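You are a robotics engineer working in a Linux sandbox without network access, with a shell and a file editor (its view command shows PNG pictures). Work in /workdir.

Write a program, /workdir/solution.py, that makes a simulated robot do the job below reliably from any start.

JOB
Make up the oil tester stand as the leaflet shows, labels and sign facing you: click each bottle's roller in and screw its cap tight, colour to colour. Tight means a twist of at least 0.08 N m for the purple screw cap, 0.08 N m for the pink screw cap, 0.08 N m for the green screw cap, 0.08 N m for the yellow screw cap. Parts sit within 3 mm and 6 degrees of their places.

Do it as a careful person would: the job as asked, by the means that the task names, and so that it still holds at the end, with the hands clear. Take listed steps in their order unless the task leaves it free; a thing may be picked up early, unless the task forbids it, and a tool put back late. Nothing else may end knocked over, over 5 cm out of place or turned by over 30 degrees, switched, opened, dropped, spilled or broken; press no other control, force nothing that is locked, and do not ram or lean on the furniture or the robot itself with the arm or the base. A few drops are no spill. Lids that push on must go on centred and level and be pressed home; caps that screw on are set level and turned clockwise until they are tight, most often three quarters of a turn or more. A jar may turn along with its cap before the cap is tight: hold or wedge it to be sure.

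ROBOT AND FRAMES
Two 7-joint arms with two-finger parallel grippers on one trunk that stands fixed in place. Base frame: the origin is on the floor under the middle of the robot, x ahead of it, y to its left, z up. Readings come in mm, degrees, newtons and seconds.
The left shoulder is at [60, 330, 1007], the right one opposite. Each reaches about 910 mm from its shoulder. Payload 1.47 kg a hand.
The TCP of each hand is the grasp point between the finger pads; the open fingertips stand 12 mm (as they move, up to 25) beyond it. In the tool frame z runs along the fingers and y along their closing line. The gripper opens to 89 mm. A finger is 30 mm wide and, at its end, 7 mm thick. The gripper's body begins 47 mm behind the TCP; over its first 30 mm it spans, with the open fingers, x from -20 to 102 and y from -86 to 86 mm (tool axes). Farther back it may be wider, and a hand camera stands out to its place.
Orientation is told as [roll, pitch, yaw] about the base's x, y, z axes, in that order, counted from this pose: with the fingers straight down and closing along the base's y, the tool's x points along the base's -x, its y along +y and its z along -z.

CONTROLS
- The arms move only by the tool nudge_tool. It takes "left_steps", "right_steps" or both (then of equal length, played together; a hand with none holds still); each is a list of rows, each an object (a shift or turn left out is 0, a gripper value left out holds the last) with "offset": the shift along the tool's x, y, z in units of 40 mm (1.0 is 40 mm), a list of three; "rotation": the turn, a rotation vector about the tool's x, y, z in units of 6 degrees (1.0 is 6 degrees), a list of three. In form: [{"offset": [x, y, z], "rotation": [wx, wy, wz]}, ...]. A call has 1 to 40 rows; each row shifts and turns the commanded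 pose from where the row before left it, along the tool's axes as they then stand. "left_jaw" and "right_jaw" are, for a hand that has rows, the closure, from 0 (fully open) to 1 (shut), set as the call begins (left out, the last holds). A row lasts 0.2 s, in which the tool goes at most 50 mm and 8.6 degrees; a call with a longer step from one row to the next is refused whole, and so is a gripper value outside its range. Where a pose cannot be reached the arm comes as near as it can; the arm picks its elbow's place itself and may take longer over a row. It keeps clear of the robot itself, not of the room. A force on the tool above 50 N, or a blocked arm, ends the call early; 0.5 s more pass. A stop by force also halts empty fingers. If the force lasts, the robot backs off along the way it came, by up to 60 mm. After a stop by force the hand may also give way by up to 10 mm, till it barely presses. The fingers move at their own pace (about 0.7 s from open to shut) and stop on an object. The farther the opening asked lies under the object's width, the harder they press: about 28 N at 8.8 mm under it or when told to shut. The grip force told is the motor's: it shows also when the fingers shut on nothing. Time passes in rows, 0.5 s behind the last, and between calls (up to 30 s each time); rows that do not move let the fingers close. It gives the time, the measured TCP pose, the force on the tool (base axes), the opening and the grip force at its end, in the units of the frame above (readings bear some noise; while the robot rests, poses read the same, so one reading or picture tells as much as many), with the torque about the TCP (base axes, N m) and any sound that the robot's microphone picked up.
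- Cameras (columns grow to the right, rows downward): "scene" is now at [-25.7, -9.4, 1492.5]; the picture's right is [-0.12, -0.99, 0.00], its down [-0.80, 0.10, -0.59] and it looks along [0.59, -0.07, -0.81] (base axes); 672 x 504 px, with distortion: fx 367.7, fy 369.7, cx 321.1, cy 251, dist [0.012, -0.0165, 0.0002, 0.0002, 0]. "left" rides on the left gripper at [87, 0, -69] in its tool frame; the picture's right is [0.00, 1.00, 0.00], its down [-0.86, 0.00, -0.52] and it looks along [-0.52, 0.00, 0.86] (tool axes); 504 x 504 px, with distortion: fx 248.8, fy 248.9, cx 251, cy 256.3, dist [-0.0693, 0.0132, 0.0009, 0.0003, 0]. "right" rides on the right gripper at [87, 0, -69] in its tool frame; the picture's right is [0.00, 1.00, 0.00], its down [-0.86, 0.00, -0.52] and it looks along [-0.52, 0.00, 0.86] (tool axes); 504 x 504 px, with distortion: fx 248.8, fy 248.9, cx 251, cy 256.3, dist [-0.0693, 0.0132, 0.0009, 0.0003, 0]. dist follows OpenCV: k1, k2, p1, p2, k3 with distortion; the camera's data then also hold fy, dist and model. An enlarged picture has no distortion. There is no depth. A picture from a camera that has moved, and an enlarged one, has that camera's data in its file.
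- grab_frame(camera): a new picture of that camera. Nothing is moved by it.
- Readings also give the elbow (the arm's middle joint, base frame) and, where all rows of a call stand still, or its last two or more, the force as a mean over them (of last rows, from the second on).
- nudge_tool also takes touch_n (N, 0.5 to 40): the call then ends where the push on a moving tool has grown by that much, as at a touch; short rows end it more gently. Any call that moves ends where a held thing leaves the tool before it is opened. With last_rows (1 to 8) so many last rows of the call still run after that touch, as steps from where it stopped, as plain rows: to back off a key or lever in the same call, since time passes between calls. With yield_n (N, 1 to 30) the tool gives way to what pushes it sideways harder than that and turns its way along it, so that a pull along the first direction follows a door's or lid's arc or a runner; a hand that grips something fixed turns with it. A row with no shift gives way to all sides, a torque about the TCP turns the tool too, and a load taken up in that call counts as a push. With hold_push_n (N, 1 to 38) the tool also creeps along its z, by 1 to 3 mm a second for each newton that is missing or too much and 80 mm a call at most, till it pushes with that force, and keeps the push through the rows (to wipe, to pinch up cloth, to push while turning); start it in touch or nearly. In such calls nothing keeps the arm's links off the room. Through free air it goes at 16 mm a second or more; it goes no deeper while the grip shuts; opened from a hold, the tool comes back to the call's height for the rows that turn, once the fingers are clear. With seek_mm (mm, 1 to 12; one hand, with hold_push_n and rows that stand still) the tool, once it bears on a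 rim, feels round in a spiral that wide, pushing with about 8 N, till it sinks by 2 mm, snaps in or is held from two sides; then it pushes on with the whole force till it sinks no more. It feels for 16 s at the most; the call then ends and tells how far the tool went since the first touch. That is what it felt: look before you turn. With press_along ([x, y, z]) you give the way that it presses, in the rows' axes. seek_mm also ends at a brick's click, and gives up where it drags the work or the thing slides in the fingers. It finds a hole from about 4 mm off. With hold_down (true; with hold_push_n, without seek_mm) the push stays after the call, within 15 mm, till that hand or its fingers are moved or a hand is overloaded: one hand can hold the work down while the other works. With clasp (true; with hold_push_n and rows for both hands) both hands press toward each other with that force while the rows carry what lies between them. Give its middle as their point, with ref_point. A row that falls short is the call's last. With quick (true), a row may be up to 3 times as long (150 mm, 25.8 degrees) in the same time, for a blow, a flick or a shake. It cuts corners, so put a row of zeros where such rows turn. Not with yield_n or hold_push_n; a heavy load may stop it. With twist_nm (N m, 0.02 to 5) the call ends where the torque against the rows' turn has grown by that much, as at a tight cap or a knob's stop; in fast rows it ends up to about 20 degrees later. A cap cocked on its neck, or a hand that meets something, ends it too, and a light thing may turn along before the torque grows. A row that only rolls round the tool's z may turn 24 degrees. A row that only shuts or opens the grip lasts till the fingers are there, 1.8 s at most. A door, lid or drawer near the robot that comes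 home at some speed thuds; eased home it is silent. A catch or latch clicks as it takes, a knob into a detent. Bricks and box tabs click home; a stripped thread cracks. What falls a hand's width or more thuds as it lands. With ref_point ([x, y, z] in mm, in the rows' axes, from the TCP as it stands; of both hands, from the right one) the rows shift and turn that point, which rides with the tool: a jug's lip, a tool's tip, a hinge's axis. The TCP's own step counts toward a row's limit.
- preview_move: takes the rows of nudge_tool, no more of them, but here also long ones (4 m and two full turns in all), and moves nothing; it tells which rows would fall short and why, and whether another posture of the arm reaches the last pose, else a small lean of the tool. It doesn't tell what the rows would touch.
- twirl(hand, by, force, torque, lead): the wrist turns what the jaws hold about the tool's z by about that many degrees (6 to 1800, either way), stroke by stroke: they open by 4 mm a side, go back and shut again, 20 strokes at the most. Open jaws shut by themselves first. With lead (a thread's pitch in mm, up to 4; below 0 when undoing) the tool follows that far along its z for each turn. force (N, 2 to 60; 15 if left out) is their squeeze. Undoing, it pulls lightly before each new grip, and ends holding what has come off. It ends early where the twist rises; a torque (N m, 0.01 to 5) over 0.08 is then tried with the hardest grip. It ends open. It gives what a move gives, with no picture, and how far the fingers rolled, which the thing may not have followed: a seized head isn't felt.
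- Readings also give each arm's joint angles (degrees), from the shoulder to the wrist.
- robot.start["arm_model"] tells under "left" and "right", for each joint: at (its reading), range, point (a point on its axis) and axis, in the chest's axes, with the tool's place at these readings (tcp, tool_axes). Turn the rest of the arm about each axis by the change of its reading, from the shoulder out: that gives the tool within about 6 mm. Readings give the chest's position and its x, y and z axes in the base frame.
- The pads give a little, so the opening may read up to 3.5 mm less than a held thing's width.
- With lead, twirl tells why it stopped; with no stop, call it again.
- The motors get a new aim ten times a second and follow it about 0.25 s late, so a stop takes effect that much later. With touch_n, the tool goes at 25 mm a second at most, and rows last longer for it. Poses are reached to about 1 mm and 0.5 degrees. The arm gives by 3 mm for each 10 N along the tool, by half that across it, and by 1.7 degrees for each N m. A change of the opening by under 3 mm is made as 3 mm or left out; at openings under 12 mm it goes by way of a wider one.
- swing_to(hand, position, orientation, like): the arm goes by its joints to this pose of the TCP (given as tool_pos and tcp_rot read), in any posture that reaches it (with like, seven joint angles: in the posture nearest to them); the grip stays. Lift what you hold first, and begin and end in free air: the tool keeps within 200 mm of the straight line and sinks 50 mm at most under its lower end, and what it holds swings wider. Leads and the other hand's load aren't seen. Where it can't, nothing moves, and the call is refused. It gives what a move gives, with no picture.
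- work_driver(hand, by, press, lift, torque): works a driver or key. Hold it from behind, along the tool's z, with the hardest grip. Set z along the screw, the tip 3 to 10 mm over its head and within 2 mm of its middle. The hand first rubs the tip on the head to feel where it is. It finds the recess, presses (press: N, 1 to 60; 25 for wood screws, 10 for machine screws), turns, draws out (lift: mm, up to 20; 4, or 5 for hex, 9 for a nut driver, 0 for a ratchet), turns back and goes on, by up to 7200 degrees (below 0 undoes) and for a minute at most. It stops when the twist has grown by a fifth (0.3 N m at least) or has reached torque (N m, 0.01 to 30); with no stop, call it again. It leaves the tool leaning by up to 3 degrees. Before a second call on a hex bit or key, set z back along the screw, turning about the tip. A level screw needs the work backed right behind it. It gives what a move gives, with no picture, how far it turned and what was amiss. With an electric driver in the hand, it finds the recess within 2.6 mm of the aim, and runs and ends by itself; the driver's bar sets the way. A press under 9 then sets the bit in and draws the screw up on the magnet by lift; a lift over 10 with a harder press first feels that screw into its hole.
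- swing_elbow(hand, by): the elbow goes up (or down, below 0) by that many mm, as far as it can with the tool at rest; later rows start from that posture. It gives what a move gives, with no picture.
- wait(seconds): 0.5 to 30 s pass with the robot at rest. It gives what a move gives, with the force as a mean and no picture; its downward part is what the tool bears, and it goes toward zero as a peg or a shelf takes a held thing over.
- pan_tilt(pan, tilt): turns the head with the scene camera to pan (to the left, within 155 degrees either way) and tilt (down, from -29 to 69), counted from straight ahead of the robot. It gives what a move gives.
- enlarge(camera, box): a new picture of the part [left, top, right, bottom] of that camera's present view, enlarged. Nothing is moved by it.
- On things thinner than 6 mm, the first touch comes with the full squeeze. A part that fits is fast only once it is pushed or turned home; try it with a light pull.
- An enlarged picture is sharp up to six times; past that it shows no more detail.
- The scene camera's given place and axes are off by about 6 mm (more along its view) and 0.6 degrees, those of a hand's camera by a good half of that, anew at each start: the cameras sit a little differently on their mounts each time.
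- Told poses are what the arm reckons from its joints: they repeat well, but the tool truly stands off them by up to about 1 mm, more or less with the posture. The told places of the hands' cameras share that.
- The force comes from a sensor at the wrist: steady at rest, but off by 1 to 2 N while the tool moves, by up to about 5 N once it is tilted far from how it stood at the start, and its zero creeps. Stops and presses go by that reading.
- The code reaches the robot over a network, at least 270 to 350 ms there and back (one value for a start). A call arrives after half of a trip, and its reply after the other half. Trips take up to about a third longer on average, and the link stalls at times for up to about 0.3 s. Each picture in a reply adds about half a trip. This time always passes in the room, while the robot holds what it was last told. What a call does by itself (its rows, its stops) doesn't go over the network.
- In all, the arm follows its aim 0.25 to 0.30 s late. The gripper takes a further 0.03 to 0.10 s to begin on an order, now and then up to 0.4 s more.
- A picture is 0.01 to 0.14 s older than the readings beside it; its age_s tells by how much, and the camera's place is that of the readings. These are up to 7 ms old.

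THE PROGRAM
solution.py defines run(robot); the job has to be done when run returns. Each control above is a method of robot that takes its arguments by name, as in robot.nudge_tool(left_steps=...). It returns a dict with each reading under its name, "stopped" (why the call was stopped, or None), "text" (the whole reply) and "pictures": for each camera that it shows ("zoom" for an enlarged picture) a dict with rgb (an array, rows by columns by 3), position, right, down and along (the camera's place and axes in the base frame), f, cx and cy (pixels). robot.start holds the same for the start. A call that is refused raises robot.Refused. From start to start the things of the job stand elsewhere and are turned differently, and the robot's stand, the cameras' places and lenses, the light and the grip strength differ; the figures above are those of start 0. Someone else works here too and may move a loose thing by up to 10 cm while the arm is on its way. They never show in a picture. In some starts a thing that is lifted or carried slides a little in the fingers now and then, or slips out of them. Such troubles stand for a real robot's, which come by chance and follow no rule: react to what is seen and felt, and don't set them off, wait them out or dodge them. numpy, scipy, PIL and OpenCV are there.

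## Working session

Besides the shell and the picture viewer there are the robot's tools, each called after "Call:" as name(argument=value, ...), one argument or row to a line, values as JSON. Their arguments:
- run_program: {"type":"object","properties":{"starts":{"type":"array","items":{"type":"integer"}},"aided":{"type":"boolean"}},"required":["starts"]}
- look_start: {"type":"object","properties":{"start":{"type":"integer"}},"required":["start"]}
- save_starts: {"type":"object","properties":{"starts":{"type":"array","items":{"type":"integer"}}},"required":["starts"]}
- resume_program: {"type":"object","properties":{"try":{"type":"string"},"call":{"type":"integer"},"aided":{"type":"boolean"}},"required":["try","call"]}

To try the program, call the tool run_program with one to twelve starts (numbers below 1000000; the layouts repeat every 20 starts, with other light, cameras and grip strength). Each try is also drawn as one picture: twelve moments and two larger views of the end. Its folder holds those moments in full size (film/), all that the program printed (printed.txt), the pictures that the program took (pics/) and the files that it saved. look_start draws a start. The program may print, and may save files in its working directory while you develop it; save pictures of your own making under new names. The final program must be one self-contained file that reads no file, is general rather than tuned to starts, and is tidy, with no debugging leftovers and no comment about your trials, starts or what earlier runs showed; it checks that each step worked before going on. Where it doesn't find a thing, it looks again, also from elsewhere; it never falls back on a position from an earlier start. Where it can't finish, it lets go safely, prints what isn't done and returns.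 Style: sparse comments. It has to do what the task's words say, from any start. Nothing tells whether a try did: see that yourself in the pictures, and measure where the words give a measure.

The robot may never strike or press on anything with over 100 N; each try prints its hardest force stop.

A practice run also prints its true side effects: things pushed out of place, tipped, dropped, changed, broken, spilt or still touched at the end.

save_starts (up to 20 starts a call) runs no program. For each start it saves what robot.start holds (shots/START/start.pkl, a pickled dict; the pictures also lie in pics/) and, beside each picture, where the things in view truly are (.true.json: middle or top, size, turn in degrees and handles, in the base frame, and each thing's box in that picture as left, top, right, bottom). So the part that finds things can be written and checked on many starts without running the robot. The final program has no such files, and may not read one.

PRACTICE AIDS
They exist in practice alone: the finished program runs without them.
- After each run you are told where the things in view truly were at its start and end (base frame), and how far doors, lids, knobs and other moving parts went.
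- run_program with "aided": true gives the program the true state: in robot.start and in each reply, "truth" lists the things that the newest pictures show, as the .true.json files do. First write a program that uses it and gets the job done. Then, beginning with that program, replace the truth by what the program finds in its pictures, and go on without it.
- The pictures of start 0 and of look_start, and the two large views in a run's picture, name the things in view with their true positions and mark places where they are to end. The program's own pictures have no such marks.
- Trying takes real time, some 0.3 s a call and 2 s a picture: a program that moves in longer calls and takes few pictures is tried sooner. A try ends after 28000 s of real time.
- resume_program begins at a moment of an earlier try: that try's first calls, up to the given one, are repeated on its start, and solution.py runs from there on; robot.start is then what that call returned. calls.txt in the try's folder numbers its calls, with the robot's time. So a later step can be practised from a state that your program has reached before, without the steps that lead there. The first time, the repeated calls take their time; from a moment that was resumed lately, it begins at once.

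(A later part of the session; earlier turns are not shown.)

```bash
cd /workdir; cat src/4_parts.py
```

```text
# ---------------------------------------------------------------- the parts

# A part's frame lies in the middle of its foot, z along its axis; its print faces -x.

def tube(radius, low, high, spacing):
    """Points with their normals, six numbers each."""
    rows = [np.c_[ring(radius, z, 16), ring(1, 0, 16)] for z in np.arange(low + spacing / 2, high, spacing)]
    return np.vstack(rows)


def disc(inner, outer, z, spacing):
    points = grid(steps(outer, spacing), steps(outer, spacing), [z])
    points = points[(norm(points[:, :2]) >= inner) & (norm(points[:, :2]) < outer - 0.5)]
    return np.c_[points, np.tile(UP, (len(points), 1))]


def bottle_faces(quarters, heights):
    face = grid([-13], (-8, 0, 8), heights, [-1], [0], [0]).reshape(-1, 2, 3)
    return np.vstack([(face @ turn("z", 90 * k).T).reshape(-1, 6) for k in quarters])


def card(ys, zs):
    return grid([-1], ys, zs, [-1], [0], [0])


def crescent():
    points = card(steps(14, 2), 50 + steps(14, 2))
    return points[(norm(points[:, 1:3] - (0, 50)) < 13.5) & (norm(points[:, 1:3] - (-6.5, 51.5)) > 13.7)]


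def sign_print():
    """The sign's rim, both flanks of its border line and the back of its moon, as edges that rise toward the card."""
    frames = [rectangle(0, 0, 0, 60, 62.5, 4, 3), rectangle(0, 0, 0, 55.2, 57.7, 4, 4), rectangle(0, 0, 0, 56.8, 59.3, 4, 4)[:, ::-1]]
    moon = circle(14.5, 0, 40)[:, ::-1] - vec(0, 12.5, 0)
    flat = np.vstack(frames + [moon[moon[:, 0, 0] > -2]])
    edges = np.stack([np.full(flat.shape[:2], -1.0), flat[..., 0], flat[..., 1] + 62.5], -1)
    return edges[edges[:, 0, 2] > 20]


@dataclass(frozen=True, eq=False)
class Kind:
    name: str
    width: float
    middle: float
    outline: np.ndarray     # corners of what the shades cover
    body: np.ndarray        # points that must not be hit
    skin: dict              # shade -> points with normals; "own" is the part's colour
    rims: np.ndarray        # edges that show from above
    sides: int = 1          # how many turns about its axis look different
    rest: float = 0         # height of its foot over the ground as it is laid out
    least_seen: float = 0.03
    tips: tuple = (90, 50)  # from upright, where the search for a fallen one begins

    def silhouette(self, view, pose):
        flat = view.project(pose(self.outline)) / view.scale(pose(self.middle * UP))
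        hull = cv2.convexHull(np.float32(flat), returnPoints=False)[:, 0]
        ends = zip(self.outline[hull], self.outline[np.roll(hull, 1)], norm(flat[hull] - flat[np.roll(hull, 1)]))
        return np.vstack([line(a + (b - a) / 8, b - (b - a) / 8, 2 + int(length / 2)) for a, b, length in ends])

    def edges(self, view, pose):
        return np.vstack([self.silhouette(view, pose), self.rims])


SHOULDER_EDGES = rectangle(0, 0, 59.5, 12.75, 12.75, 2, 3)
BOTTLE = Kind(
    "bottle", 26, 36, np.vstack([grid((-12.75, 12.75), (-12.75, 12.75), (1, 59.5)), ring(8, 76)]),
    np.vstack([block((-13, 13), (-13, 13), (0, 62), 9), ring(8.5, 76, 8)]),
    {"glass": np.vstack([bottle_faces([0], (3, 10, 17)), bottle_faces((1, 2, 3), range(3, 45, 7)),
                         disc(0, 15, 60, 6), tube(8.2, 60, 76, 16), disc(0, 8.5, 76, 5)]),
     "own": np.vstack([bottle_faces([0], (24, 29, 48, 55)), bottle_faces((1, 2, 3), (49, 55))])},
    np.vstack([SHOULDER_EDGES, circle(7.9, 76, 32), circle(6.3, 76, 24), line((13, -10, 45), (13, 10, 45), 10)]), sides=24)
ROLLER = Kind(
    "roller", 14.8, 13, np.vstack([ring(7.3, 8.5), ring(7.3, 18), ring(5.8, 20.8)]),
    np.vstack([ring(5.5, 0, 6), ring(7.4, 8, 8), ring(7.4, 17, 8), [(0, 0, 23)]]),
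    {"own": np.vstack([tube(7.3, 8.5, 18, 3.2), disc(5.2, 7.4, 19, 1.8)])},
    np.vstack([circle(7.2, 18, 32), circle(5, 20, 32)]), rest=4, tips=())
CAP = Kind(
    "cap", 23, 17, np.vstack([ring(11.6, 0), ring(11.6, 32.3)]),
    np.vstack([ring(11.5, z, 10) for z in (0, 11, 22, 33.5)]),
    {"own": np.vstack([tube(11.3, 0, 33.5, 5.6), disc(0, 11.3, 33.5, 4.5)])}, circle(10.4, 34))
HOLDER = Kind(
    "holder", 30, 25, np.vstack([ring(15.2, 0), ring(15.2, 50)]),
    np.vstack([ring(15, z, 10) for z in (0, 12, 25, 38, 50, 65, 79)]),
    {"own": np.vstack([tube(15, 0, 50, 7), disc(11, 15, 50, 3)]), "busy": np.vstack([tube(7, 56, 77, 7), disc(0, 8, 75, 4)])},
    circle(15.1, 50, 64))
SIGN = Kind(
    "sign", 2, 50, crescent()[:, :3], block((0, 0), (-60, 60), (0, 125), 10),
    {"own": crescent(), "busy": np.vstack([card((-56, 56), range(25, 120, 10)), card(steps(30, 12), (80, 97))]),
     "blank": card((-44, -26, 26, 44), (30, 48, 66))}, sign_print(), sides=36, rest=2, least_seen=0.3, tips=())


@dataclass(frozen=True)
class Part:
    kind: Kind
    colour: str

    def __str__(self):
        return self.kind.name if self.kind in (HOLDER, SIGN) else f"{self.colour} {self.kind.name}"


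# ---------------------------------------------------------------- finding them

COMPASS = ring(1, 0, 12)[:, :2]


def likeness(views, part, spots, turns):
    """How well the part explains the pictures, for each pair of a foot position and an orientation."""
    keys = [part.colour if key == "own" else key for key in part.kind.skin]
    hits, weights = np.zeros((2, len(keys) + 1, len(spots)))
    in_view = 0
    for view in views:
        def place(points):
            return spots[:, None] + points @ turns.transpose(0, 2, 1)

        def count(k, image, uv, weight):
            weight = weight * view.shows(uv)
            hits[k] += (sample(image, uv) * weight).sum(1)
            weights[k] += weight.sum(1)

        toward = np.einsum("ni,nij->nj", view.eye.p - spots - part.kind.middle * turns[:, :, 2], turns)
        toward /= norm(toward)[:, None]
        for k, (key, skin) in enumerate(zip(keys, part.kind.skin.values())):
            count(k, view.shades[key], view.project(place(skin[:, :3])), np.maximum(toward @ skin[:, 3:].T, 0))
        corners = view.project(place(part.kind.outline))
        in_view += view.shows(corners).mean(1)
        halo = np.take_along_axis(corners, np.argmax(corners @ COMPASS.T, 1)[..., None], 1)
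        halo += COMPASS * (1 + 2 * view.scale(spots))[:, None, None]
        halo = np.hstack([halo, (halo + np.roll(halo, 1, 1)) / 2])
        count(-1, np.max([view.shades[key] for key in keys if key not in ("busy", "blank")], 0), halo, 1.0)
    shares = (hits[:-1] + 0.4) / (weights[:-1] + 0.5)
    facing = weights[:-1].sum(0) > part.kind.least_seen * sum(map(len, part.kind.skin.values()))
    return facing * ramp(in_view, 0.5, 1) * shares.prod(0) ** (1 / len(keys)) - hits[-1] / (weights[-1] + 1)


def is_upright(pose):
    return pose.R[2, 2] > 0.99


def depths(kind, turns):
    """How far a part reaches below its middle, for each orientation."""
    return ((kind.middle * UP - kind.outline) @ turns[:, 2].T).max(0)


def polish(views, part, pose, strides=(4, 2, 1), leaning=False):
    """Slide and turn a pose on its ground, a leaning one about all axes, to where it explains the pictures best."""
    kind, either = part.kind, (0, -1, 1)
    moves = grid(either, either, either if kind.sides > 1 or not is_upright(pose) else [0],
                 either if leaning else [0], either if leaning and kind.sides > 1 else [0])
    for stride in strides:
        for _ in range(5):
            hinge = heading(bearing(pose.R[:, 2]) + 90)
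            yaws, tips, rolls = (Rotation.from_rotvec(2 * stride * np.outer(moves[:, 2 + k], axis), degrees=True).as_matrix()
                                 for k, axis in enumerate((UP, hinge, 2 * UP)))
            turns = yaws @ tips @ pose.R @ rolls
            lifts = depths(kind, turns)
            spots = pose(kind.middle * UP) + np.c_[stride * moves[:, :2], lifts - lifts[0]] - kind.middle * turns[:, :, 2]
            scores = likeness(views, part, spots, turns)
            best = np.argmax(scores)
            pose = Pose(spots[best], turns[best])
            if best == 0:
                break
    return pose, scores[best]


def postures(kind):
    """For standing, lying and leaning: the height of the middle over the ground, and the orientations."""
    yield kind.rest + kind.middle, np.array([turn("z", 360 * k / kind.sides) for k in range(kind.sides)])
    for tip in kind.tips:
        turns = np.array([turn("ZYZ", (yaw, tip, roll)) for yaw in range(0, 360, 20) for roll in range(0, 360, 90 if kind is BOTTLE else 360)])
        yield depths(kind, turns)[0], turns


def search(views, part, ground, last=None):
    """The likeliest pose of a part, near its last one or on the given ground points, and its likeness."""
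    kind, found = part.kind, [last] if last and (part.kind.tips or last.R[2, 2] > 0.9999) else []
    coloured = vec(0, kind.skin["own"][:, 1].mean(), kind.middle)
    shades = [cv2.GaussianBlur(np.maximum(view.shades[part.colour], view.shades["glass"] * (kind is BOTTLE)), (0, 0), view.f / 80)
              for view in views]
    for height, turns in postures(kind):
        middles = ground + height * UP
        seen, covered = np.zeros((2, len(middles)))
        for view, shade in zip(views, shades):
            uv = view.project(middles)
            seen += view.shows(uv)
            covered += view.shows(uv) * sample(shade, uv)
        cover = covered / np.maximum(seen, 1)
        order = np.argsort(-cover)[:max(150, 6000 // len(turns))]
        middles = middles[order[cover[order] > 0.15]]
        if len(middles):
            every = np.tile(turns, (len(middles), 1, 1))
            spots = np.repeat(middles, len(turns), 0) - every @ coloured
            scores = likeness(views, part, spots, every)
            found += [Pose(spots[k], every[k]) for k in np.argsort(-scores)[:3] if scores[k] > 0.3]

    def variants(pose):
        if is_upright(pose) or abs(pose.R[2, 2]) < 0.01:
            yield polish(views, part, pose)
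        if not is_upright(pose):
            pose, score = polish(views, part, pose, leaning=True)
            yield pose, (score - 0.05) * (not is_upright(pose))

    pose, score = max((v for pose in found for v in variants(pose)), key=lambda v: v[1], default=(None, 0.0))
    if pose and not is_upright(pose):
        ray = pose(kind.middle * UP) - np.mean([view.eye.p for view in views], 0)
        beside_board, lower_score = max(variants(pose.shifted(-BOARD_HEIGHT * ray / ray[2])), key=lambda v: v[1])
        if lower_score > score + 0.03 and pose(kind.outline)[:, 2].min() > ground[:, 2].min() - 3:
            return beside_board, lower_score
    return pose, score


def fit_standing(view, kind, guess, reach):
    """A standing part's exact pose from the edges in a close picture, or None."""
    shots = [(view, view.tone, SHOULDER_EDGES if kind is BOTTLE else kind.edges)]
    if kind is CAP:
        shots.append((view, view.tint, kind.silhouette))
    pose = best_shift(shots, guess, grid(steps(reach, 0.5), steps(reach, 0.5), [0]))
    pose, share = fit_edges(shots, pose, vec(2, 2, 1, 0, 0, 6 * (kind is BOTTLE)), (2, 1.2, 0.7, 0.5))
    return Pose(np.r_[pose.p[:2], guess.p[2]], pose.R) if share > 0.45 else None


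def pinpoint(view, part, guess):
    """A part's exact pose from a picture taken over it, or None if it isn't there."""
    if not is_upright(guess):
        pose, score = polish([view], part, guess, (3, 1.5, 0.7))
        return pose if score > 0.5 else None
    pose = fit_standing(view, part.kind, guess, 9)
    if pose and (part.kind is HOLDER or likeness([view], part, pose.p[None], pose.R[None])[0] > 0.25):
        return pose
    return None


def label_mark(view, part, pose):
    """Near 1 if the face of a bottle that should bear the label does, near -1 if it is bare glass."""
    uv = view.project(pose(bottle_faces([0], (24, 26.5, 29))[:, :3]))
    return np.mean(sample(view.shades[part.colour], uv) - sample(view.shades["glass"], uv))


def follow_slide(view, part, held, grip, down):
    """A held part's pose, all in the tool's frame: as it was, slid and swung about the grip, or None."""
    kind, found = part.kind, []
    usual = len(kind.edges(view, held))
    for drop, swing in product(range(0, int(0.8 * kind.middle), 3), steps(24, 4 if kind is BOTTLE else 8)):
        guess = Pose(grip, turn("y", swing)) @ Pose(drop * down - grip) @ held
        pose, share = fit_edges([(view, view.tone, kind.edges)], guess, vec(2, 0.7, 2.5, 0, 3, 0), (1.2, 0.8, 0.5, 0.4))
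        uv, normals = project_edges(view, pose(kind.edges(view, pose)))
        normals *= 0.3 * view.scale(pose(kind.middle * UP))
        contrast = np.tanh(norm(sample(view.tone, uv + normals) - sample(view.tone, uv - normals)) / 20)
        score = (contrast - 0.4).sum() / usual
        shift = pose(kind.middle * UP) - held(kind.middle * UP)
        swung = norm(pose.R[:, 2] - held.R[:, 2]) * kind.middle > 1.3
        dropped = shift @ down > 2.5
        if swung or norm(shift) > 3:
            found.append((score - (1.5 + 0.4 * swung + 3 * (not dropped)) / kind.middle, share, pose))
        else:
            found.append((score, share, held.shifted(0.6 * (shift - down * (shift @ down)))))
    _, share, pose = max(found, key=lambda f: f[0])
    return pose if share > 0.5 else None


def fit_sign(view, guesses, spread):
    shots = [(view, view.tone[..., 2], SIGN.rims)]
    pose, share = max((fit_edges(shots, g, spread, (2, 1.2, 0.7, 0.5)) for g in guesses), key=lambda f: f[1])
    return pose if share > 0.5 else None
```

```bash
cd /workdir; cat src/5_arm.py
```

```text
# ---------------------------------------------------------------- the arms

class Setback(Exception):
    """A step went wrong; a new attempt may mend it."""


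FINGERS_DOWN = np.diag([-1.0, 1.0, -1.0])
CAMERA_AHEAD = turn("z", 180) @ FINGERS_DOWN
FULL_WIDTH = 88.9
CAMERA_DOWN = 31        # the tilt at which a hand's camera looks straight down


def lean(yaw, tilt, bank=0):
    """Tool axes with the camera on the side of the heading yaw and the fingers tilted toward it."""
    return turn("ZXY", (yaw, bank, -tilt)) @ CAMERA_AHEAD


def angles_of(R):
    yaw, bank, tilt = Rotation.from_matrix(R @ CAMERA_AHEAD.T).as_euler("ZXY", degrees=True)
    return vec(yaw, -tilt, bank)


def hand_boxes(width):
    """The hand as boxes: lower and upper corners in (tool x, |tool y|, tool z)."""
    h, tip = width / 2, fingertip(width)
    return np.array([[(-15, h, tip - 38), (15, h + 7, tip)],
                     [(-10, h, tip - 38), (10, h + 14, tip - 9)],
                     [(-12, h, tip - 50), (12, h + 24, tip - 36)],
                     [(-18, 0, tip - 90), (18, h + 38, tip - 50)],
                     [(-20, 0, -77), (102, 45, -47)],
                     [(-42, 0, -300), (102, 55, -77)]])


def hand_points(width):
    half = np.vstack([block(*box.T, 35) for box in hand_boxes(width)])
    return np.vstack([half, half * (1, -1, 1)])


def clearance(tool, width, obstacles, ground):
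    """The least gap to the obstacles of a hand that comes straight down to this pose."""
    if tool(hand_points(width))[:, 2].min() < ground + 1:
        return -1
    boxes = hand_boxes(width)
    near = obstacles[norm(obstacles - tool.p) < 320]
    points = tool.inverse()(np.vstack([near - height * UP for height in (0, 8, 16, 28, 44, 65, 90)]))
    points[:, 1] = abs(points[:, 1])
    return norm(np.maximum(np.maximum(boxes[:, :1] - points, points - boxes[:, 1:]), 0)).min(initial=100)


class Arm:
    """Moves are told for the point ref of the tool and with the angles of lean()."""

    def __init__(self, robot, hand):
        self.robot, self.hand, self.readings = robot, hand, robot.start
        self.side = 1 if hand == "left" else -1
        self.shoulder = vec(60, 330 * self.side, 1007)
        self.home = vec(560, 330 * self.side, 1000)
        self.ref = np.zeros(3)
        self.heard = ""
        self.lens = View(robot.start["pictures"][hand])
        self.mount = self.tool.inverse() @ self.lens.eye
        self.correction, self.balance = Pose(), 1.0
        self.sync()

    @property
    def tool(self):
        rpy = self.readings[f"{self.hand}_tcp_rot"]
        return Pose(self.readings[f"{self.hand}_tool_pos"], turn("xyz", rpy) @ FINGERS_DOWN)

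    @property
    def width(self):
        return self.readings[f"{self.hand}_gripper_width"]

    @property
    def force(self):
        return vec(*self.readings[f"{self.hand}_force"])

    @property
    def point(self):
        """Where the ref point is meant to be."""
        return self.tcp + lean(*self.angles) @ self.ref

    @property
    def reached(self):
        return self.tool(self.ref)

    @property
    def parked(self):
        return norm(self.tcp - self.home) < 5

    def sync(self):
        self.sent = self.tool
        self.tcp, self.angles = self.sent.p, angles_of(self.sent.R)

    def stretch(self, tool):
        """Distance from shoulder to wrist that a tool pose needs; the arm ends at about 645."""
        span = tool(-247 * UP) - self.shoulder
        along = span @ tool.R[:, 2]
        return np.hypot(along, np.sqrt(span @ span - along ** 2) - 76)

    def row(self, tcp, angles):
        # The robot rounds each row, so the remainder is carried into the next.
        offset = np.round(self.sent.inverse()(tcp), 1)
        rotation = np.round(Rotation.from_matrix(self.sent.R.T @ lean(*angles)).as_rotvec(degrees=True), 1)
        self.sent = self.sent @ Pose(offset, Rotation.from_rotvec(rotation, degrees=True).as_matrix())
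        return {"offset": (offset / 40).tolist(), "rotation": (rotation / 6).tolist()}

    def push(self, *way, width=None, step=35.0, swing=7.0, rest=0, **stops):
        """Follow (point, angles) pairs, where None keeps either; true if a touch or twist ended it."""
        point, angles = self.point, self.angles
        path = []
        for to_point, to_angles in way:
            to_point = point if to_point is None else to_point
            to_angles = angles if to_angles is None else np.r_[to_angles, 0][:3]
            n = int(np.ceil(max(norm(to_point - point) / step, norm(to_angles - angles) / swing, 1)))
            path += zip(np.linspace(point, to_point, n + 1)[1:], np.linspace(angles, to_angles, n + 1)[1:])
            point, angles = to_point, to_angles
        path = [(p - lean(*a) @ self.ref, a) for p, a in path + [(point, angles)] * rest]
        jaw = {} if width is None else {f"{self.hand}_jaw": float(np.clip(1 - width / FULL_WIDTH, 0, 1))}
        for first in range(0, len(path), 40):
            piece, origin = path[first:first + 40], self.tcp
            rows = [self.row(*pose) for pose in piece]
            try:
                self.readings = self.robot.nudge_tool(**{f"{self.hand}_steps": rows}, **jaw, **stops)
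            except self.robot.Refused as refusal:
                self.sync()
                raise Setback(f"a move was refused: {refusal}")
            self.heard += str(self.readings.get("heard") or "")
            self.tcp, self.angles = piece[-1]
            stop = self.readings["stopped"]
            if stop:
                travel, angles = self.tcp - origin, self.angles
                self.sync()
                if "row's line" in stop:
                    self.tcp, self.angles = origin + travel * ((self.tcp - origin) @ travel) / (travel @ travel), angles
                    self.sent = Pose(self.tcp, lean(*angles))
                elif "torque grew" not in stop:
                    raise Setback(stop)
                return True
        return False

    def move(self, *way, **options):
        """Like push, through free air, and sure to have arrived."""
        self.push(*way, rest=1, **options)
        goal = self.point, self.angles
        for again in (True, False):
            if norm(self.reached - goal[0]) < 4 and norm(wrap(angles_of(self.tool.R) - goal[1])) < 3:
                return
            self.sync()
            if again:
                self.push(goal, rest=1)
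        raise Setback(f"the {self.hand} arm can't reach")

    def settle(self, point):
        for _ in range(3):
            miss = point - self.reached
            if norm(miss[:2]) < 0.3 and abs(miss[2]) < 0.6:
                break
            self.push((self.point + miss, None), rest=1)

    def lower(self, depth, step, touch, axis=UP):
        """Go down by this much at most; true if a touch ended it."""
        return self.push((self.point - depth * axis, None), step=step, rest=1, touch_n=touch)

    def rise(self, height, **options):
        self.move((self.point + height * UP, None), **options)

    def set_width(self, width):
        self.push(width=width, rest=4)

    def unfold(self):
        """Go to the home pose in the posture that the work is planned for."""
        orientation = Rotation.from_matrix(lean(0, 15) @ FINGERS_DOWN).as_euler("xyz", degrees=True)
        self.readings = self.robot.swing_to(hand=self.hand, position=self.home.tolist(), orientation=orientation.tolist(),
                                            like=[0, 0, 0, 115, 0, 45, 0])
        self.sync()

    def park(self):
        """Go home; the elbow, which wanders as the arm works, is set right there."""
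        self.ref = np.zeros(3)
        if not self.parked:
            self.push((np.r_[self.point[:2], max(self.point[2], self.home[2] - 60)], None), (self.home, (0, 15)), rest=1)
            self.unfold()

    def picture(self, box):
        reply = self.robot.enlarge(camera=self.hand, box=[int(b) for b in box])
        return View(reply["pictures"]["zoom"], self.correction, self.balance)

    def look(self, point, half):
        """An enlarged picture that shows so many mm to each side of a point."""
        self.lens.eye = self.tool @ self.mount @ self.correction
        size = self.lens.rgb.shape[0]
        half = np.clip(half * self.lens.scale(point), size / 12, size / 2)
        centre = np.clip(self.lens.project(point), half, size - half)
        return self.picture([*(centre - half), *(centre + half)])

    def under_camera(self, point, angles):
        """Where the ref point is, at this point's height, when the camera is straight over it."""
        return point - (lean(*angles) @ (self.mount.p - self.ref)) * (1, 1, 0)

    def calibrate(self):
        """Find how the camera truly sits from the look of the fingers; true if that worked."""
        self.correction, pictures = Pose(), []
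        for width in (FULL_WIDTH, 26.7):
            self.set_width(width)
            pictures += [(self.look(self.tool((5, k * (width / 2 + 6), 0)), 28), self.width, k) for k in (1, -1)]
        self.mount = self.tool.inverse() @ pictures[-1][0].eye
        self.correction, share = camera_correction(pictures, self.mount)
        return share > 0.7
```

```bash
cd /workdir; sed -n 1,360p src/6_job.py
```

```text
# ---------------------------------------------------------------- the job

BOTTLES, ROLLERS, CAPS = ({colour: Part(kind, colour) for colour in COLOURS} for kind in (BOTTLE, ROLLER, CAP))
STRIP_HOLDER, OIL_SIGN = Part(HOLDER, "yellow"), Part(SIGN, "yellow")
LEAFLET_ORDER = [*BOTTLES.values(), *ROLLERS.values(), *CAPS.values(), STRIP_HOLDER, OIL_SIGN]
SEARCH_ORDER = [*BOTTLES.values(), STRIP_HOLDER, OIL_SIGN, *CAPS.values(), *ROLLERS.values()]

# Camera places for a look over the left half of the table, from the stand; a second set looks from elsewhere.
LOOKOUTS = (((-144, 150, 270), (-144, 310, 270)), ((-190, 40, 290), (-60, 200, 290), (-120, 380, 290)))
MAX_STRETCH = 634
ATTEMPTS = 12


@dataclass(frozen=True)
class Grip:
    """How a standing part is held and set in."""
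    height: float       # of the ref point over the part's foot
    ref: tuple
    opening: float
    tilts: tuple        # in order of preference
    lead_in: float      # from where it first may touch down to where it rests
    touch: float


GRIPS = {
    BOTTLE: Grip(48, (0, 0, 12), 40, (31, 23, 39, 15), 20, 10),
    ROLLER: Grip(18.5, (-6, 0, 20), 24, tuple(range(15, 41, 2)), 7, 3),
    CAP: Grip(24, (0, 0, 12), 36, tuple(range(15, 45, 2)), 20, 3),
    HOLDER: Grip(40, (0, 0, 14), 48, (35, 41, 29, 47), 14, 8),
}
LYING_GRIPS = {BOTTLE: (40, 30, 48, 20, 56, 10, 63, 2), CAP: (17, 24, 10, 31, 3), HOLDER: (30, 20, 38, 10, 46, 2)}
RAISING_GRIPS = {BOTTLE: 45, CAP: 20, HOLDER: 33}


@dataclass(frozen=True)
class Plan:
    """One carry: a part is gripped at this height along its axis and ends with its foot at the spot."""
    arm: Arm
    height: float
    ref: tuple
    opening: float
    pick: tuple
    place: tuple
    spot: np.ndarray
    cost: float

    def tools(self, pose):
        """The tool poses at both ends, for a part that starts at this pose."""
        start, end = lean(*self.pick), lean(*self.place)
        axis = end @ start.T @ pose.R[:, 2]
        return (Pose(pose(self.height * UP) - start @ self.ref, start),
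                Pose(self.spot + self.height * axis - end @ self.ref, end))


def stroke(tilt):
    """Half the turn of one screwing stroke."""
    return 60 if tilt < 20 else 45


def place_on_stand(part):
    """Where the part's foot ends, in the stand's frame."""
    if part.kind in (HOLDER, SIGN):
        return HOLE if part.kind is HOLDER else SLOT
    return SOCKET[part.colour] + {BOTTLE: 0, ROLLER: 68, CAP: 63}[part.kind] * UP


class Job:
    def __init__(self, robot):
        self.robot = robot
        self.arms = [Arm(robot, "left"), Arm(robot, "right")]
        self.stand = None
        self.site = None        # where the stand was first found
        self.loose = {}         # part -> pose where it was last seen
        self.delivered = set()  # brought to their places, whatever came of it
        self.secured = set()    # felt to be seated, clicked or tight
        self.placed = set()     # also seen to be so
        self.turned = Counter()
        self.misses = Counter()  # picks that failed
        self.chance = np.random.default_rng(0)
        self.fixtures = []      # points of the racks that the parts come in
        self.carried = None
        self.held = None        # the carried part's pose in the tool frame
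        self.origin = None      # its pose when it was picked up

    # ------------------------------------------------------------ room and paths

    @property
    def board(self):
        return self.stand.p[2] - STAND_HEIGHT

    @property
    def filled(self):
        return [colour for colour, bottle in BOTTLES.items() if bottle in self.delivered]

    def obstacles(self, but=None):
        bodies = [pose(part.kind.body) for part, pose in self.loose.items() if part != but]
        bodies += [self.stand(place_on_stand(part) + part.kind.body) for part in self.delivered if part != but]
        return np.vstack([self.stand(STAND_BODY), *self.fixtures, *bodies])

    def use(self, arm, ref=(0, 0, 0)):
        for other in self.arms:
            if other is not arm:
                other.park()
        arm.ref = vec(*ref)

    def travel(self, arm, point, angles, part=None, **options):
        """Go up, across and down, high enough for the hand and what it carries to clear all on the way."""
        start, angles, obstacles = arm.point, np.r_[angles, 0][:3], self.obstacles(but=part)
        obstacles = obstacles[obstacles[:, 2] > self.board + 5]
        bodies = [(hand_points(max(arm.width, options.get("width", 0))), 30, 16)]
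        if self.held:
            bodies.append((self.held(part.kind.body), 18, 14 + 0.6 * part.kind.middle))
        level = min(start[2], point[2])
        for share in np.linspace(0, 1, 6 + int(norm(point - start) / 20)):
            R = lean(*(arm.angles + share * (angles - arm.angles)))
            tool = Pose((start + share * (point - start)) * (1, 1, 0) - R @ arm.ref, R)
            for points, radius, gap in bodies:
                points = tool(points)
                below = np.where(cdist(points[:, :2], obstacles[:, :2]) < radius, obstacles[:, 2], self.board).max(1)
                level = max(level, gap + np.max(below - points[:, 2]))
        arm.move((np.r_[start[:2], max(level, start[2])], None), (None, None),
                 (np.r_[point[:2], max(level, point[2])], angles), (None, None), (point, None), **options)

    # ------------------------------------------------------------ looking

    def look_down(self, arm, camera):
        self.use(arm, arm.mount.p)
        self.travel(arm, camera, (0, CAMERA_DOWN), width=FULL_WIDTH)
        return arm.picture((72, 0, 432, 360))

    def sight_stand(self):
        """A first idea of the stand's place, from the head."""
        for pan, tilt, box in ((0, 45, (186, 140, 486, 365)), (0, 45, (96, 72, 576, 432)),
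                               (20, 45, (156, 117, 516, 387)), (-20, 45, (156, 117, 516, 387))):
            self.robot.pan_tilt(pan=pan, tilt=tilt)
            self.stand = find_stand(View(self.robot.enlarge(camera="scene", box=list(box))["pictures"]["zoom"]))
            if self.stand:
                return
        raise Setback("the stand isn't to be seen")

    def measure_stand(self, arm, level=None):
        for offset in ((-100, 50, 255), (-80, 0, 300), (-150, 0, 300)):
            view = self.look_down(arm, self.stand.p + vec(*offset) * (1, arm.side, 1))
            stand = find_stand(view, level, self.filled)
            if stand:
                self.stand = stand
                return view
        raise Setback("the stand isn't to be seen")

    def prepare(self):
        for arm in self.arms:
            arm.move((vec(430, 300 * arm.side, 1060), None))
        for arm in self.arms:
            arm.unfold()
        self.sight_stand()
        levels = []
        for arm in self.arms:
            for offset in ((-97, 20, 110), (-70, 0, 125), (-130, 60, 110)):
                self.use(arm)
                self.travel(arm, self.stand.p + vec(*offset) * (1, arm.side, 1), (0, CAMERA_DOWN))
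                if arm.calibrate():
                    break
            else:
                raise Setback(f"the {arm.hand} camera can't make out its fingers")
            arm.balance = white_balance(self.measure_stand(arm), self.stand)
            levels.append(self.stand.p[2])
            self.stand.p[2] = np.mean(levels)
            self.site = self.stand
            self.survey(arm, LOOKOUTS[0])
        for part, pose in self.loose.items():
            if part.kind is ROLLER:
                self.fixtures.append(pose.p + block((-18, 18), (-18, 18), (2, 8), 6))
                self.fixtures += [(pose.p + other.p) / 2 + block((-18, 18), (-6, 6), (2, 8), 6)
                                  for mate, other in self.loose.items() if mate.kind is ROLLER and norm(pose.p - other.p) < 70]
            if part.kind is SIGN:
                self.fixtures.append(pose(block((-10, 10), (-68, 68), (4, 16), 7)))

    def survey(self, arm, lookouts):
        """Find the loose parts on this arm's half of the table."""
        arm.park()
        views = [self.look_down(arm, self.site.p + vec(*offset) * (1, arm.side, 1)) for offset in lookouts]
        stand, share = fit_stand(views[0], self.stand, 0, self.filled)
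        if share > 0.55:
            self.stand = stand
        else:
            self.measure_stand(arm, self.stand.p[2])
        return self.find_parts(views, arm.side)

    def find_parts(self, views, side):
        for view in views:
            for points in (*STAND_MARKS, *(place_on_stand(part) + part.kind.body for part in self.delivered)):
                view.explain(self.stand(points))
        ground = self.site.p + grid(np.arange(-220, 170, 5), np.arange(-30, 450, 5) * side, [-STAND_HEIGHT])
        ground, found = np.vstack([ground, self.stand(STAND_TOP)]), []
        for part in SEARCH_ORDER:
            pose, score = (None, 0) if part in self.delivered else search(views, part, ground, self.loose.get(part))
            if score > 0.62:
                self.loose[part] = pose
                found.append(part)
                for view in views:
                    view.explain(pose(part.kind.body))
        return found

    def arms_by_side(self, point):
        return self.arms if point[1] > self.site.p[1] else self.arms[::-1]

    def arm_for(self, camera):
        """The arm that is at work, unless the place is well on the other's side."""
        return max(self.arms, key=lambda arm: arm.side * (camera - self.site.p)[1] - 260 * arm.parked)

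    def locate(self, part):
        """Survey till the part is found; after repeated misses the search begins elsewhere."""
        ways = list(product(LOOKOUTS, self.arms_by_side(self.loose.get(part, self.site).p)))
        first = self.misses[part] // 2 % len(ways)
        for lookouts, arm in ways[first:] + ways[:first]:
            if part in self.survey(arm, lookouts):
                pose = self.loose[part]
                if part.kind is BOTTLE and is_upright(pose):
                    self.loose[part] = self.find_label(part, pose)
                if part.kind is CAP and not is_upright(pose):
                    self.loose[part] = self.find_opening(pose)
                return self.loose[part]
        self.loose.pop(part, None)
        raise Setback("it isn't to be seen")

    def find_label(self, part, pose):
        """A standing bottle's pose with its label seen; of its four faces, the farthest is known by the others."""
        faces = sorted((pose @ Pose(R=turn("z", 90 * k)) for k in range(4)), key=lambda face: abs(face.yaw))
        marks = [-1, -1, -1, -0.3]
        for k, face in enumerate(faces[:3]):
            camera = np.r_[face((-140, 0, 0))[:2], self.board + 280]
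            view = self.look_down(self.arm_for(camera), camera)
            marks[k] = label_mark(view, part, polish([view], part, face, (1,))[0])
            if marks[k] > 0.3:
                break
        return faces[np.argmax(marks)]

    def find_opening(self, pose):
        """A lying cap's pose with its foot at the end that is dark, being open."""
        flipped = pose @ Pose(33.5 * UP, turn("x", 180))
        brightness = []
        for end in (pose, flipped):
            camera = end(-170 * UP) + 260 * UP
            arm = self.arm_for(camera)
            self.look_down(arm, camera)
            view = arm.look(end.p, 50)
            face, flank = (sample(view.rgb, view.project(p)).mean() for p in (end(ring(4, 0)), end(17 * UP) + ring(4, 11)))
            brightness.append(face / flank)
        return pose if brightness[0] < brightness[1] else flipped

    # ------------------------------------------------------------ planning a carry

    def choose(self, part, plans):
        """The cheapest plan that is in reach and has room at both ends; after misses, other plans get their turn."""
        pose, obstacles = self.loose[part], self.obstacles(but=part)
        ground = pose(part.kind.outline)[:, 2].min() if not is_upright(pose) else pose.p[2] - part.kind.rest
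        doubt = 25 * max(self.misses[part] - 1, 0)
        best, best_gap = None, 0.5
        for plan in sorted(plans, key=lambda p: p.cost + self.chance.uniform(0, doubt)):
            start, end = plan.tools(pose)
            if all(plan.arm.stretch(t) < MAX_STRETCH and plan.arm.stretch(t.shifted(50 * UP)) < MAX_STRETCH + 8 for t in (start, end)):
                gap = clearance(start, plan.opening, obstacles, ground)
                if gap > best_gap:
                    gap = min(gap, clearance(end, plan.opening, obstacles, self.board - 2))
                if gap > 3:
                    return plan
                if gap > best_gap:
                    best, best_gap = plan, gap
        return best

    def pick_yaws(self, part, pose):
        if part.kind is BOTTLE:
            return [yaw for yaw in wrap(pose.yaw + np.arange(4) * 90) if abs(yaw) < 110]
        return steps(90, 15)

    def plans_to_stand(self, part, pose):
        grip, spot = GRIPS[part.kind], self.stand(place_on_stand(part))
        for arm, (rank, tilt), yaw in product(self.arms, enumerate(grip.tilts), self.pick_yaws(part, pose)):
            outward = bearing(spot - arm.shoulder)
            ends = {BOTTLE: [self.stand.yaw] if abs(wrap(yaw - pose.yaw)) < 1 else [],
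                    ROLLER: [outward],
                    CAP: [outward + stroke(tilt)],
                    HOLDER: [self.stand.yaw - arm.side * a for a in (75, 60, 45, 0)]}[part.kind]
            for k, end in enumerate(ends):
                cost = 10 * rank + 15 * k + abs(yaw) / 3 + 500 * (arm.side * (pose.p - self.stand.p)[1] < -100)
                yield Plan(arm, grip.height, grip.ref, grip.opening, (yaw, tilt), (end, tilt), spot, cost)

    def free_spots(self, part, arm):
        """The two best places on the board in front of the stand, with a cost for being crowded."""
        others, spots = self.obstacles(but=part), []
        for y in (90, 50, 10, 120, -40):
            spot = self.site(vec(-110, y * arm.side, -STAND_HEIGHT))
            room = norm((others - spot)[:, :2]).min()
            if room > 40:
                spots.append((spot, abs(y - 90) / 4 + 5 * max(0, 54 - room)))
        return sorted(spots, key=lambda s: s[1])[:2]

    def plans_aside(self, part, pose):
        """Carry a standing part to a free spot, a bottle with its label turned toward the robot."""
        grip = GRIPS[part.kind]
        for arm, tilt, yaw in product(self.arms, (15, 31, 43), self.pick_yaws(part, pose)):
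            wanted = wrap(yaw - pose.yaw) if part.kind is BOTTLE else 0
            for (spot, cost), end in product(self.free_spots(part, arm), {0, wanted, np.clip(wanted, -90, 90)}):
                cost += 3 * abs(wanted - end) + abs(yaw) / 3 + tilt + 500 * (arm.side * (pose.p - self.stand.p)[1] < -100)
                if abs(end) < 110:
                    yield Plan(arm, grip.height, grip.ref, grip.opening, (yaw, tilt), (end, tilt), spot, cost)

    def plans_for_fallen(self, part, pose):
        """Stand a lying or leaning part up; failing that, lay it where and how that can be done."""
        kind, top, slope = part.kind, bearing(pose.R[:, 2]), elevation(pose.R[:, 2])
        across = np.ptp(pose(kind.outline) @ heading(top + 90))

        def ref(tilt, bank, opening):
            tilt, bank = np.radians(np.abs([tilt, bank]))
            deepest = kind.width / 2 - 2.5 - 15 * np.sin(tilt) - (opening / 2 + 3) * np.sin(bank)
            return 0, 0, fingertip(kind.width) - deepest / np.cos(tilt) / np.cos(bank)

        for arm, (flip, sense) in product(self.arms, ((0, 1), (180, -1))):
            yaw, inward = wrap(top + flip), -90 * arm.side
            for spot, cost in self.free_spots(part, arm) if abs(yaw) < 125 else ():
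                cost += abs(yaw) / 3 + 500 * (arm.side * (pose.p - self.stand.p)[1] < -100)
                for tilt in range(-30, 46, 15) if slope > 30 or abs(wrap(top - inward)) < 40 else ():
                    end, opening = tilt + sense * (90 - slope), across + 16
                    if 0 < end < 65:
                        yield Plan(arm, RAISING_GRIPS[kind], ref(tilt * (slope < 15), 0, opening), opening, (yaw, tilt),
                                   (inward, end), spot, cost + abs(tilt) + end)
                foot = spot + kind.width / 2 * UP - kind.middle * heading(inward)
                for (rank, height), tilt, bank, extra in product(enumerate(LYING_GRIPS[kind]), (10, 25, 35, -8, 48),
                                                                 (0, -11, 11, -21, 21), (16, 8)):
                    end, opening = tilt - sense * slope, across + extra
                    if -20 < end < 55:
                        yield Plan(arm, height, ref(max(tilt, end, key=abs), bank, opening), opening, (yaw, tilt, bank),
                                   (wrap(inward + flip), end), foot, 300 + cost + 10 * rank + abs(tilt - 10) + 3 * abs(bank) - 3 * extra)

    # ------------------------------------------------------------ carrying

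    def take(self, part, plan):
        """Look at the part from close by and grip it; gives the plan as fitted to what was seen."""
        arm, guess = plan.arm, self.loose[part]
        self.misses[part] += 1
        middle = guess(part.kind.middle * UP)
        if is_upright(guess):
            self.use(arm, plan.ref)
            self.travel(arm, arm.under_camera(np.r_[middle[:2], self.board + 141], plan.pick), plan.pick, width=70)
            pose = pinpoint(arm.look(middle, 50), part, guess)
        else:
            pose = pinpoint(self.look_down(arm, np.r_[middle[:2], self.board + 255]), part, guess)
            self.use(arm, plan.ref)
        if not pose:
            raise Setback("it has moved")
        turned = Rotation.from_matrix(pose.R @ guess.R.T).as_rotvec(degrees=True)[2]
        plan = replace(plan, pick=(plan.pick[0] + turned, *plan.pick[1:]))
        point = pose(plan.height * UP)
        over = np.r_[point[:2], max(point[2] + 25, pose(part.kind.body)[:, 2].max() + 20)]
        arm.move((np.r_[point[:2], max(arm.point[2] - 20 * is_upright(pose), over[2])], plan.pick), (over, None), width=plan.opening)
        arm.settle(over)
        if is_upright(pose):
            if arm.lower(over[2] - point[2], 5, 6):
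```

```bash
cd /workdir; sed -n 360,720p src/6_job.py
```

```text
            if arm.lower(over[2] - point[2], 5, 6):
                raise Setback("the fingers met something")
            arm.settle(point)
            self.close_on(arm, part, pose, plan.tools(pose)[0])
        else:
            # How low a fallen part lies is felt rather than seen.
            if arm.lower(over[2] - point[2] + 5, 3, 5):
                if arm.reached[2] > point[2] + 11:
                    raise Setback("the fingers met something")
                arm.push((arm.point + 2.5 * UP, None), rest=1)
            self.close_on(arm, part, pose, arm.tool)
        self.misses[part] = 0
        return plan

    def close_on(self, arm, part, pose, tool):
        arm.set_width(0)
        widest = part.kind.width * (1 if is_upright(pose) else 1.35) + 3.5
        if not max(1.0, part.kind.width - 4) < arm.width < widest:
            raise Setback("the grip missed")
        self.carried, self.held, self.origin = part, tool.inverse() @ pose, pose

    def aim(self, arm, goal):
        """The ref point and angles that bring the carried part to this pose."""
        tool = goal @ self.held.inverse()
        return tool(arm.ref), angles_of(tool.R)

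    def check_hold(self, arm, part):
        """Follow a standing part that has slid in the fingers; true if it has."""
        view = arm.look(arm.reached, 35)
        view.eye = arm.mount @ arm.correction
        before, seen = self.held, follow_slide(view, part, self.held, arm.ref, -UP @ arm.tool.R)
        if not seen:
            raise Setback("it doesn't sit right in the fingers")
        self.held = seen
        return norm(seen.p - before.p) > 3

    def let_go(self, arm, opening):
        arm.set_width(opening)
        self.held = None

    def set_down(self, arm, part, goal, opening):
        """Lower the carried part by touch to about this pose and leave it there."""
        point, angles = self.aim(arm, goal)
        self.travel(arm, point + 24 * UP, angles, part, step=25)
        arm.settle(point + 24 * UP)
        arm.lower(45, 3, 3)
        self.let_go(arm, opening)
        self.delivered.discard(part)
        self.loose[part] = goal
        arm.rise(60)

    def rearrange(self, part):
        """Bring a part, or else a neighbour that is in its way, to where it is easier to grip."""
        middles = {other: pose(other.kind.middle * UP) for other, pose in self.loose.items()}
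        for other in sorted(middles, key=lambda p: norm(middles[p] - middles[part])):
            if other.kind in LYING_GRIPS and norm(middles[other] - middles[part]) < 130:
                pose = self.loose[part] if other == part else self.locate(other)
                plan = self.choose(other, (self.plans_aside if is_upright(pose) else self.plans_for_fallen)(other, pose))
                if plan:
                    plan = self.take(other, plan)
                    self.set_down(plan.arm, other, plan.tools(self.origin)[1] @ self.held, plan.opening)
                    return
        raise Setback("it lies where it can't be gripped")

    def seat(self, arm, part, goal, lead_in, touch, step):
        """Lower the carried part along its axis till it rests at the goal, trying beside it if it stops high."""
        axis, height = goal.R[:, 2], lead_in + 6
        self.delivered.add(part)
        self.loose.pop(part, None)
        for dx, dy in ((0, 0), (0, 0), *ring(1.3, 0, 6)[:, :2], *ring(2.8, 0, 8)[:, :2]):
            point, angles = self.aim(arm, goal.shifted((dx, dy, 0)))
            start = point + height * axis
            arm.move((np.r_[start[:2], max(start[2], arm.point[2])], angles), (start, None), step=10)
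            arm.settle(start)
            if not arm.lower(height + touch + 14, step, touch, axis):
                raise Setback("it found no seat")
            height = (arm.reached - point) @ axis + 1.5
            if height < 4.5:
                return
            arm.push((arm.point + 1.5 * axis, None))
            # A cap may have caught the thread, and then would lift its bottle.
            if part.kind is CAP and height < 12:
                continue
            if part.kind is not SIGN and self.check_hold(arm, part):
                arm.rise(lead_in, step=5)
                height = lead_in + 6
        if part.kind is CAP:
            self.held = None
        else:
            arm.rise(lead_in, step=5)
        raise Setback("it won't go in")

    # ------------------------------------------------------------ the steps

    def fit(self, part):
        """Take a bottle, roller, cap or the holder to its place; false if it only could be rearranged."""
        if part in self.delivered and self.resume(part):
            return True
        pose = self.locate(part)
        plan = self.choose(part, self.plans_to_stand(part, pose)) if is_upright(pose) else None
        if not plan:
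            self.rearrange(part)
            return False
        plan = self.take(part, plan)
        arm, grip = plan.arm, GRIPS[part.kind]
        goal = plan.tools(self.origin)[1] @ self.held
        proud = {ROLLER: 1.2, CAP: 6}.get(part.kind, 0) * UP
        arm.rise(16, step=6)

        hover = goal.p + proud + (grip.lead_in + grip.height + 28) * UP
        back = max(32, norm(arm.under_camera(hover, plan.place) - hover))
        self.travel(arm, hover - back * heading(plan.place[0]), plan.place, part, step=25)
        self.check_hold(arm, part)
        foot = self.sight_place(arm, part)
        self.seat(arm, part, Pose(foot + proud, goal.R), grip.lead_in, grip.touch, 1.5 if part.kind is ROLLER else 2.5)
        self.secure(arm, part)
        seen = self.inspect(arm, part, Pose(foot, goal.R), plan.place)
        if not seen or self.faces_away(part, seen):
            raise Setback("it isn't in its place")
        return True

    def resume(self, part):
        """Finish a part that an earlier attempt left or lost at its place; false if it must be fetched anew."""
        self.loose[part] = pose = self.stand @ Pose(place_on_stand(part))
        plan = self.choose(part, [replace(plan, pick=plan.place) for plan in self.plans_to_stand(part, pose)])
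        seen = plan and self.inspect(plan.arm, part, pose, plan.place)
        if seen and self.faces_away(part, seen):
            self.forget(part)
            self.loose[part] = seen
            self.rearrange(part)
            return False
        if seen and part.kind in (ROLLER, CAP) and part not in self.secured:
            self.take(part, plan)
            self.held = None
            self.secure(plan.arm, part)
        del self.loose[part]
        if not seen:
            self.forget(part)
        return bool(seen)

    def forget(self, part):
        for record in (self.delivered, self.secured, self.placed):
            record.discard(part)
        self.turned[part] = 0

    def sight_place(self, arm, part):
        """Where the part's foot is to end, measured from the hand's present pose."""
        foot = self.stand(place_on_stand(part))
        if part.kind in (BOTTLE, HOLDER):
            stand, share = fit_stand(arm.look(np.r_[foot[:2], self.stand.p[2]], 110), self.stand, 1, self.filled)
            if share < 0.35:
                raise Setback("the stand has moved")
            return np.r_[stand(place_on_stand(part))[:2], foot[2]]
        bottle, pose = BOTTLES[part.colour], self.stand @ Pose(SOCKET[part.colour])
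        view = arm.look(pose(60 * UP), 35)
        pose = fit_standing(view, BOTTLE, pose, 5)
        if not pose:
            self.placed.discard(bottle)
            raise Setback("its bottle has moved")
        return np.r_[pose.p[:2], foot[2]]

    def secure(self, arm, part):
        if part.kind is ROLLER:
            self.click(arm)
        if part.kind is CAP:
            self.screw(arm, part)
        self.secured.add(part)
        self.let_go(arm, 28 if part.kind is ROLLER else GRIPS[part.kind].opening - 2)

    def click(self, arm):
        """Press a roller home; the arm gives, so the aim goes well past it and comes back."""
        contact = arm.point
        for force in (18, 22, 26):
            if "snap" not in arm.heard:
                arm.push((contact - (force + 7) * UP - 3 * heading(arm.angles[0]), None), step=1.5, touch_n=force)
                arm.push((contact - UP, None), step=5, rest=1)
        if "snap" not in arm.heard:
            raise Setback("it didn't click")

    def screw(self, arm, part):
        """Turn a cap in strokes till it stands a firm twist twice running."""
        point, (yaw, tilt, _) = arm.point, arm.angles
        sweep, held_firm = 2 * stroke(tilt), False
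        self.held = None
        while self.turned[part] < 1300:
            arm.push((point - 2.5 * UP, None), step=1)
            end = point - (2.5 + sweep / 120) * UP, (yaw - sweep, tilt)
            stopped = self.turned[part] > 600 or held_firm or arm.push(end, swing=6, twist_nm=0.08)
            stopped = stopped and arm.push(end, swing=1.5, twist_nm=0.18)
            gained = yaw - arm.angles[0]
            self.turned[part] += gained
            if stopped and held_firm and gained < 20:
                if self.turned[part] < 500:
                    break
                return
            held_firm = stopped
            point = point - gained / 120 * UP * (self.turned[part] < 760)
            arm.push((point, None), rest=1)
            # A sideways load tells that the hand turns off the cap's axis.
            load = arm.force
            arm.set_width(32)
            point = point + np.clip(0.4 * (load - arm.force), -1, 1) * (1, 1, 0)
            arm.push((point, (yaw, tilt)), swing=8)
            arm.set_width(0)
        raise Setback("it doesn't screw down")

    def inspect(self, arm, part, pose, angles):
        """The part's pose as seen from above, or None if it isn't in its place."""
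        self.use(arm, GRIPS[part.kind].ref)
        over = np.r_[pose.p[:2], self.stand.p[2] + 126]
        if arm.point[2] < over[2] - 5:
            arm.rise(over[2] - arm.point[2])
        self.travel(arm, arm.under_camera(over, angles), angles, width=70)
        seen = pinpoint(arm.look(pose(part.kind.middle * UP), 50), part, pose)
        if not seen or norm(seen.p - pose.p) > 3.5:
            return None
        return self.find_label(part, seen) if part.kind is BOTTLE else seen

    def faces_away(self, part, pose):
        return part.kind is BOTTLE and abs(wrap(pose.yaw - self.stand.yaw)) > 45

    def face_sign(self, arm, guesses):
        """The sign's pose from a picture taken in front of it."""
        self.use(arm, arm.mount.p)
        self.travel(arm, guesses[0]((-170, 0, 270)), (guesses[0].yaw, 60), width=FULL_WIDTH)
        view = arm.look(guesses[0](75 * UP), 85)
        return fit_sign(view, guesses, vec(2, 2, 1, 1, 3, 2))

    def put_up_sign(self, part):
        if part in self.delivered:
            self.straighten_sign(part, self.arms[0])
            return True
        pose = self.locate(part)
        arm, helper = self.arms_by_side(pose.p)
        pose = self.face_sign(arm, [pose @ Pose(R=turn("y", tip)) for tip in (0, -2, 2, -4, 4)])
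        if not pose:
            raise Setback("it has moved")

        # It stands too far off to be gripped upright, so the hand banks toward the robot.
        grip = vec(0, -35 * arm.side, 121)
        self.use(arm, (0, 0, 25))
        point = pose(grip - (3, 0, 0))
        for bank in range(5, 13):
            angles = pose.yaw - 90 * arm.side, 45, bank * arm.side
            tool = Pose(point - lean(*angles) @ arm.ref, lean(*angles))
            if arm.stretch(tool) < MAX_STRETCH:
                break
        self.travel(arm, point + 35 * UP, angles, part, width=20)
        arm.settle(point + 35 * UP)
        if arm.lower(35, 5, 6):
            raise Setback("the fingers met something")
        R = turn("z", pose.yaw) @ turn("y", -bank)
        self.close_on(arm, part, Pose(point - R @ grip, R), tool)
        arm.push((arm.point + (-3, 0, 25), None), step=3)
        arm.move((arm.point + (-20, 0, 35), (angles[0], 45, 5 * arm.side)))

        goal = self.stand @ Pose(SLOT + (0.7, 0, 0), turn("y", -5))
        for distance in (140, 170, 110, 200):
            try:
                arm.ref = vec(0, 0, 25)
                self.travel(arm, *self.aim(arm, goal.shifted(48 * UP)), part, step=25)
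                self.check_sign_hold(arm, helper, distance)
                arm.ref = self.held.p
                self.seat(arm, part, goal, 16, 3, 2)
                break
            except Setback:
                if distance == 200 or arm.width < 1:
                    raise
        self.let_go(arm, 20)
        arm.rise(50)
        self.straighten_sign(part, arm)
        return True

    def check_sign_hold(self, arm, helper, distance):
        """Measure the carried sign against the stand with the other hand's camera."""
        helper.ref = np.zeros(3)
        helper.move((self.stand((-177, -distance * arm.side, 131)), (self.stand.yaw + 35 * arm.side, 55)), width=FULL_WIDTH)
        view = helper.look(self.stand(SLOT + 85 * UP), 120)
        helper.park()
        stand, share = fit_stand(view, self.stand, 1, self.filled)
        stand = stand if share > 0.3 else self.stand
        expected = stand @ self.stand.inverse() @ arm.tool @ self.held
        pivot = Pose(expected.inverse()(arm.reached))
        guesses = [expected.shifted(-drop * UP) @ pivot @ Pose(R=turn("x", roll)) @ pivot.inverse()
                   for drop, roll in product(range(0, 19, 3), steps(20, 2))]
        seen = fit_sign(view, guesses, vec(1.5, 3, 3, 2, 1, 0.5))
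        if not seen:
            raise Setback("it doesn't sit right in the fingers")
        self.held = arm.tool.inverse() @ self.stand @ stand.inverse() @ seen

    def straighten_sign(self, part, arm):
        """The slot has play: grip the sign by its near end and set it upright till it stays so."""
        upright, bank = self.stand @ Pose(SLOT), 1.1
        for allowed in (1.7, 1.7, 1.9, 2.1, 2.2, 2.3):
            pose = self.face_sign(arm, [upright @ Pose(R=turn("y", tip)) for tip in (0, -2, 2, -4, 4, -5.5, 5.5)])
            if not pose:
                self.forget(part)
                raise Setback("it isn't in its slot")
            tip = np.degrees(pose.R[:, 2] @ upright.R[:, 0])
            if abs(tip) < allowed:
                return
            bank += 0.4 if tip > 0 else -0.2
            self.use(arm, (0, 0, 25))
            point = upright((-120 * np.radians(bank), 47 * arm.side, 120))
            self.travel(arm, point + 35 * UP, (self.stand.yaw - 90 * arm.side, 55, bank * arm.side), part, width=34)
            arm.settle(point + 35 * UP)
            if arm.lower(35, 5, 6):
                raise Setback("the fingers met something")
            arm.set_width(0)
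            arm.push((arm.point + 4 * UP, None), (arm.point + (-2.5, 0, 4), None), step=1)
            arm.lower(12, 1, 3)
            arm.set_width(24)
            arm.rise(50)
        raise Setback("it leans in its slot")

    # ------------------------------------------------------------ the whole

    def back_out(self):
        """Put back what is still held, open the hand and draw it clear."""
        for arm in self.arms:
            if not arm.parked:
                with suppress(Setback):
                    if self.held and arm.width > 1.0:
                        self.set_down(arm, self.carried, self.origin, arm.width + 14)
                with suppress(Setback):
                    self.let_go(arm, arm.width + 12 if arm.width < 40 else arm.width)
                    arm.park()

    def is_due(self, part):
        before = {ROLLER: BOTTLES, CAP: ROLLERS}.get(part.kind)
        return part not in self.placed and (not before or {before[part.colour], BOTTLES[part.colour]} <= self.delivered)

    def attempt(self, part):
        for arm in self.arms:
            arm.heard = ""
        if (self.put_up_sign if part.kind is SIGN else self.fit)(part):
            self.placed.add(part)

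    def run(self):
        try:
            self.prepare()
        except Setback as setback:
            print(f"Nothing is done: {setback}.")
            return
        attempts, setbacks = Counter(), {}
        while part := next((p for p in LEAFLET_ORDER if self.is_due(p) and attempts[p] < ATTEMPTS), None):
            attempts[part] += 1
            try:
                self.attempt(part)
            except Setback as setback:
                setbacks[part] = setback
                self.back_out()
        self.back_out()
        for part in LEAFLET_ORDER:
            if part not in self.placed:
                print(f"Not done: the {part}; {setbacks.get(part, 'it could not be begun')}.")


def run(robot):
    Job(robot).run()
```

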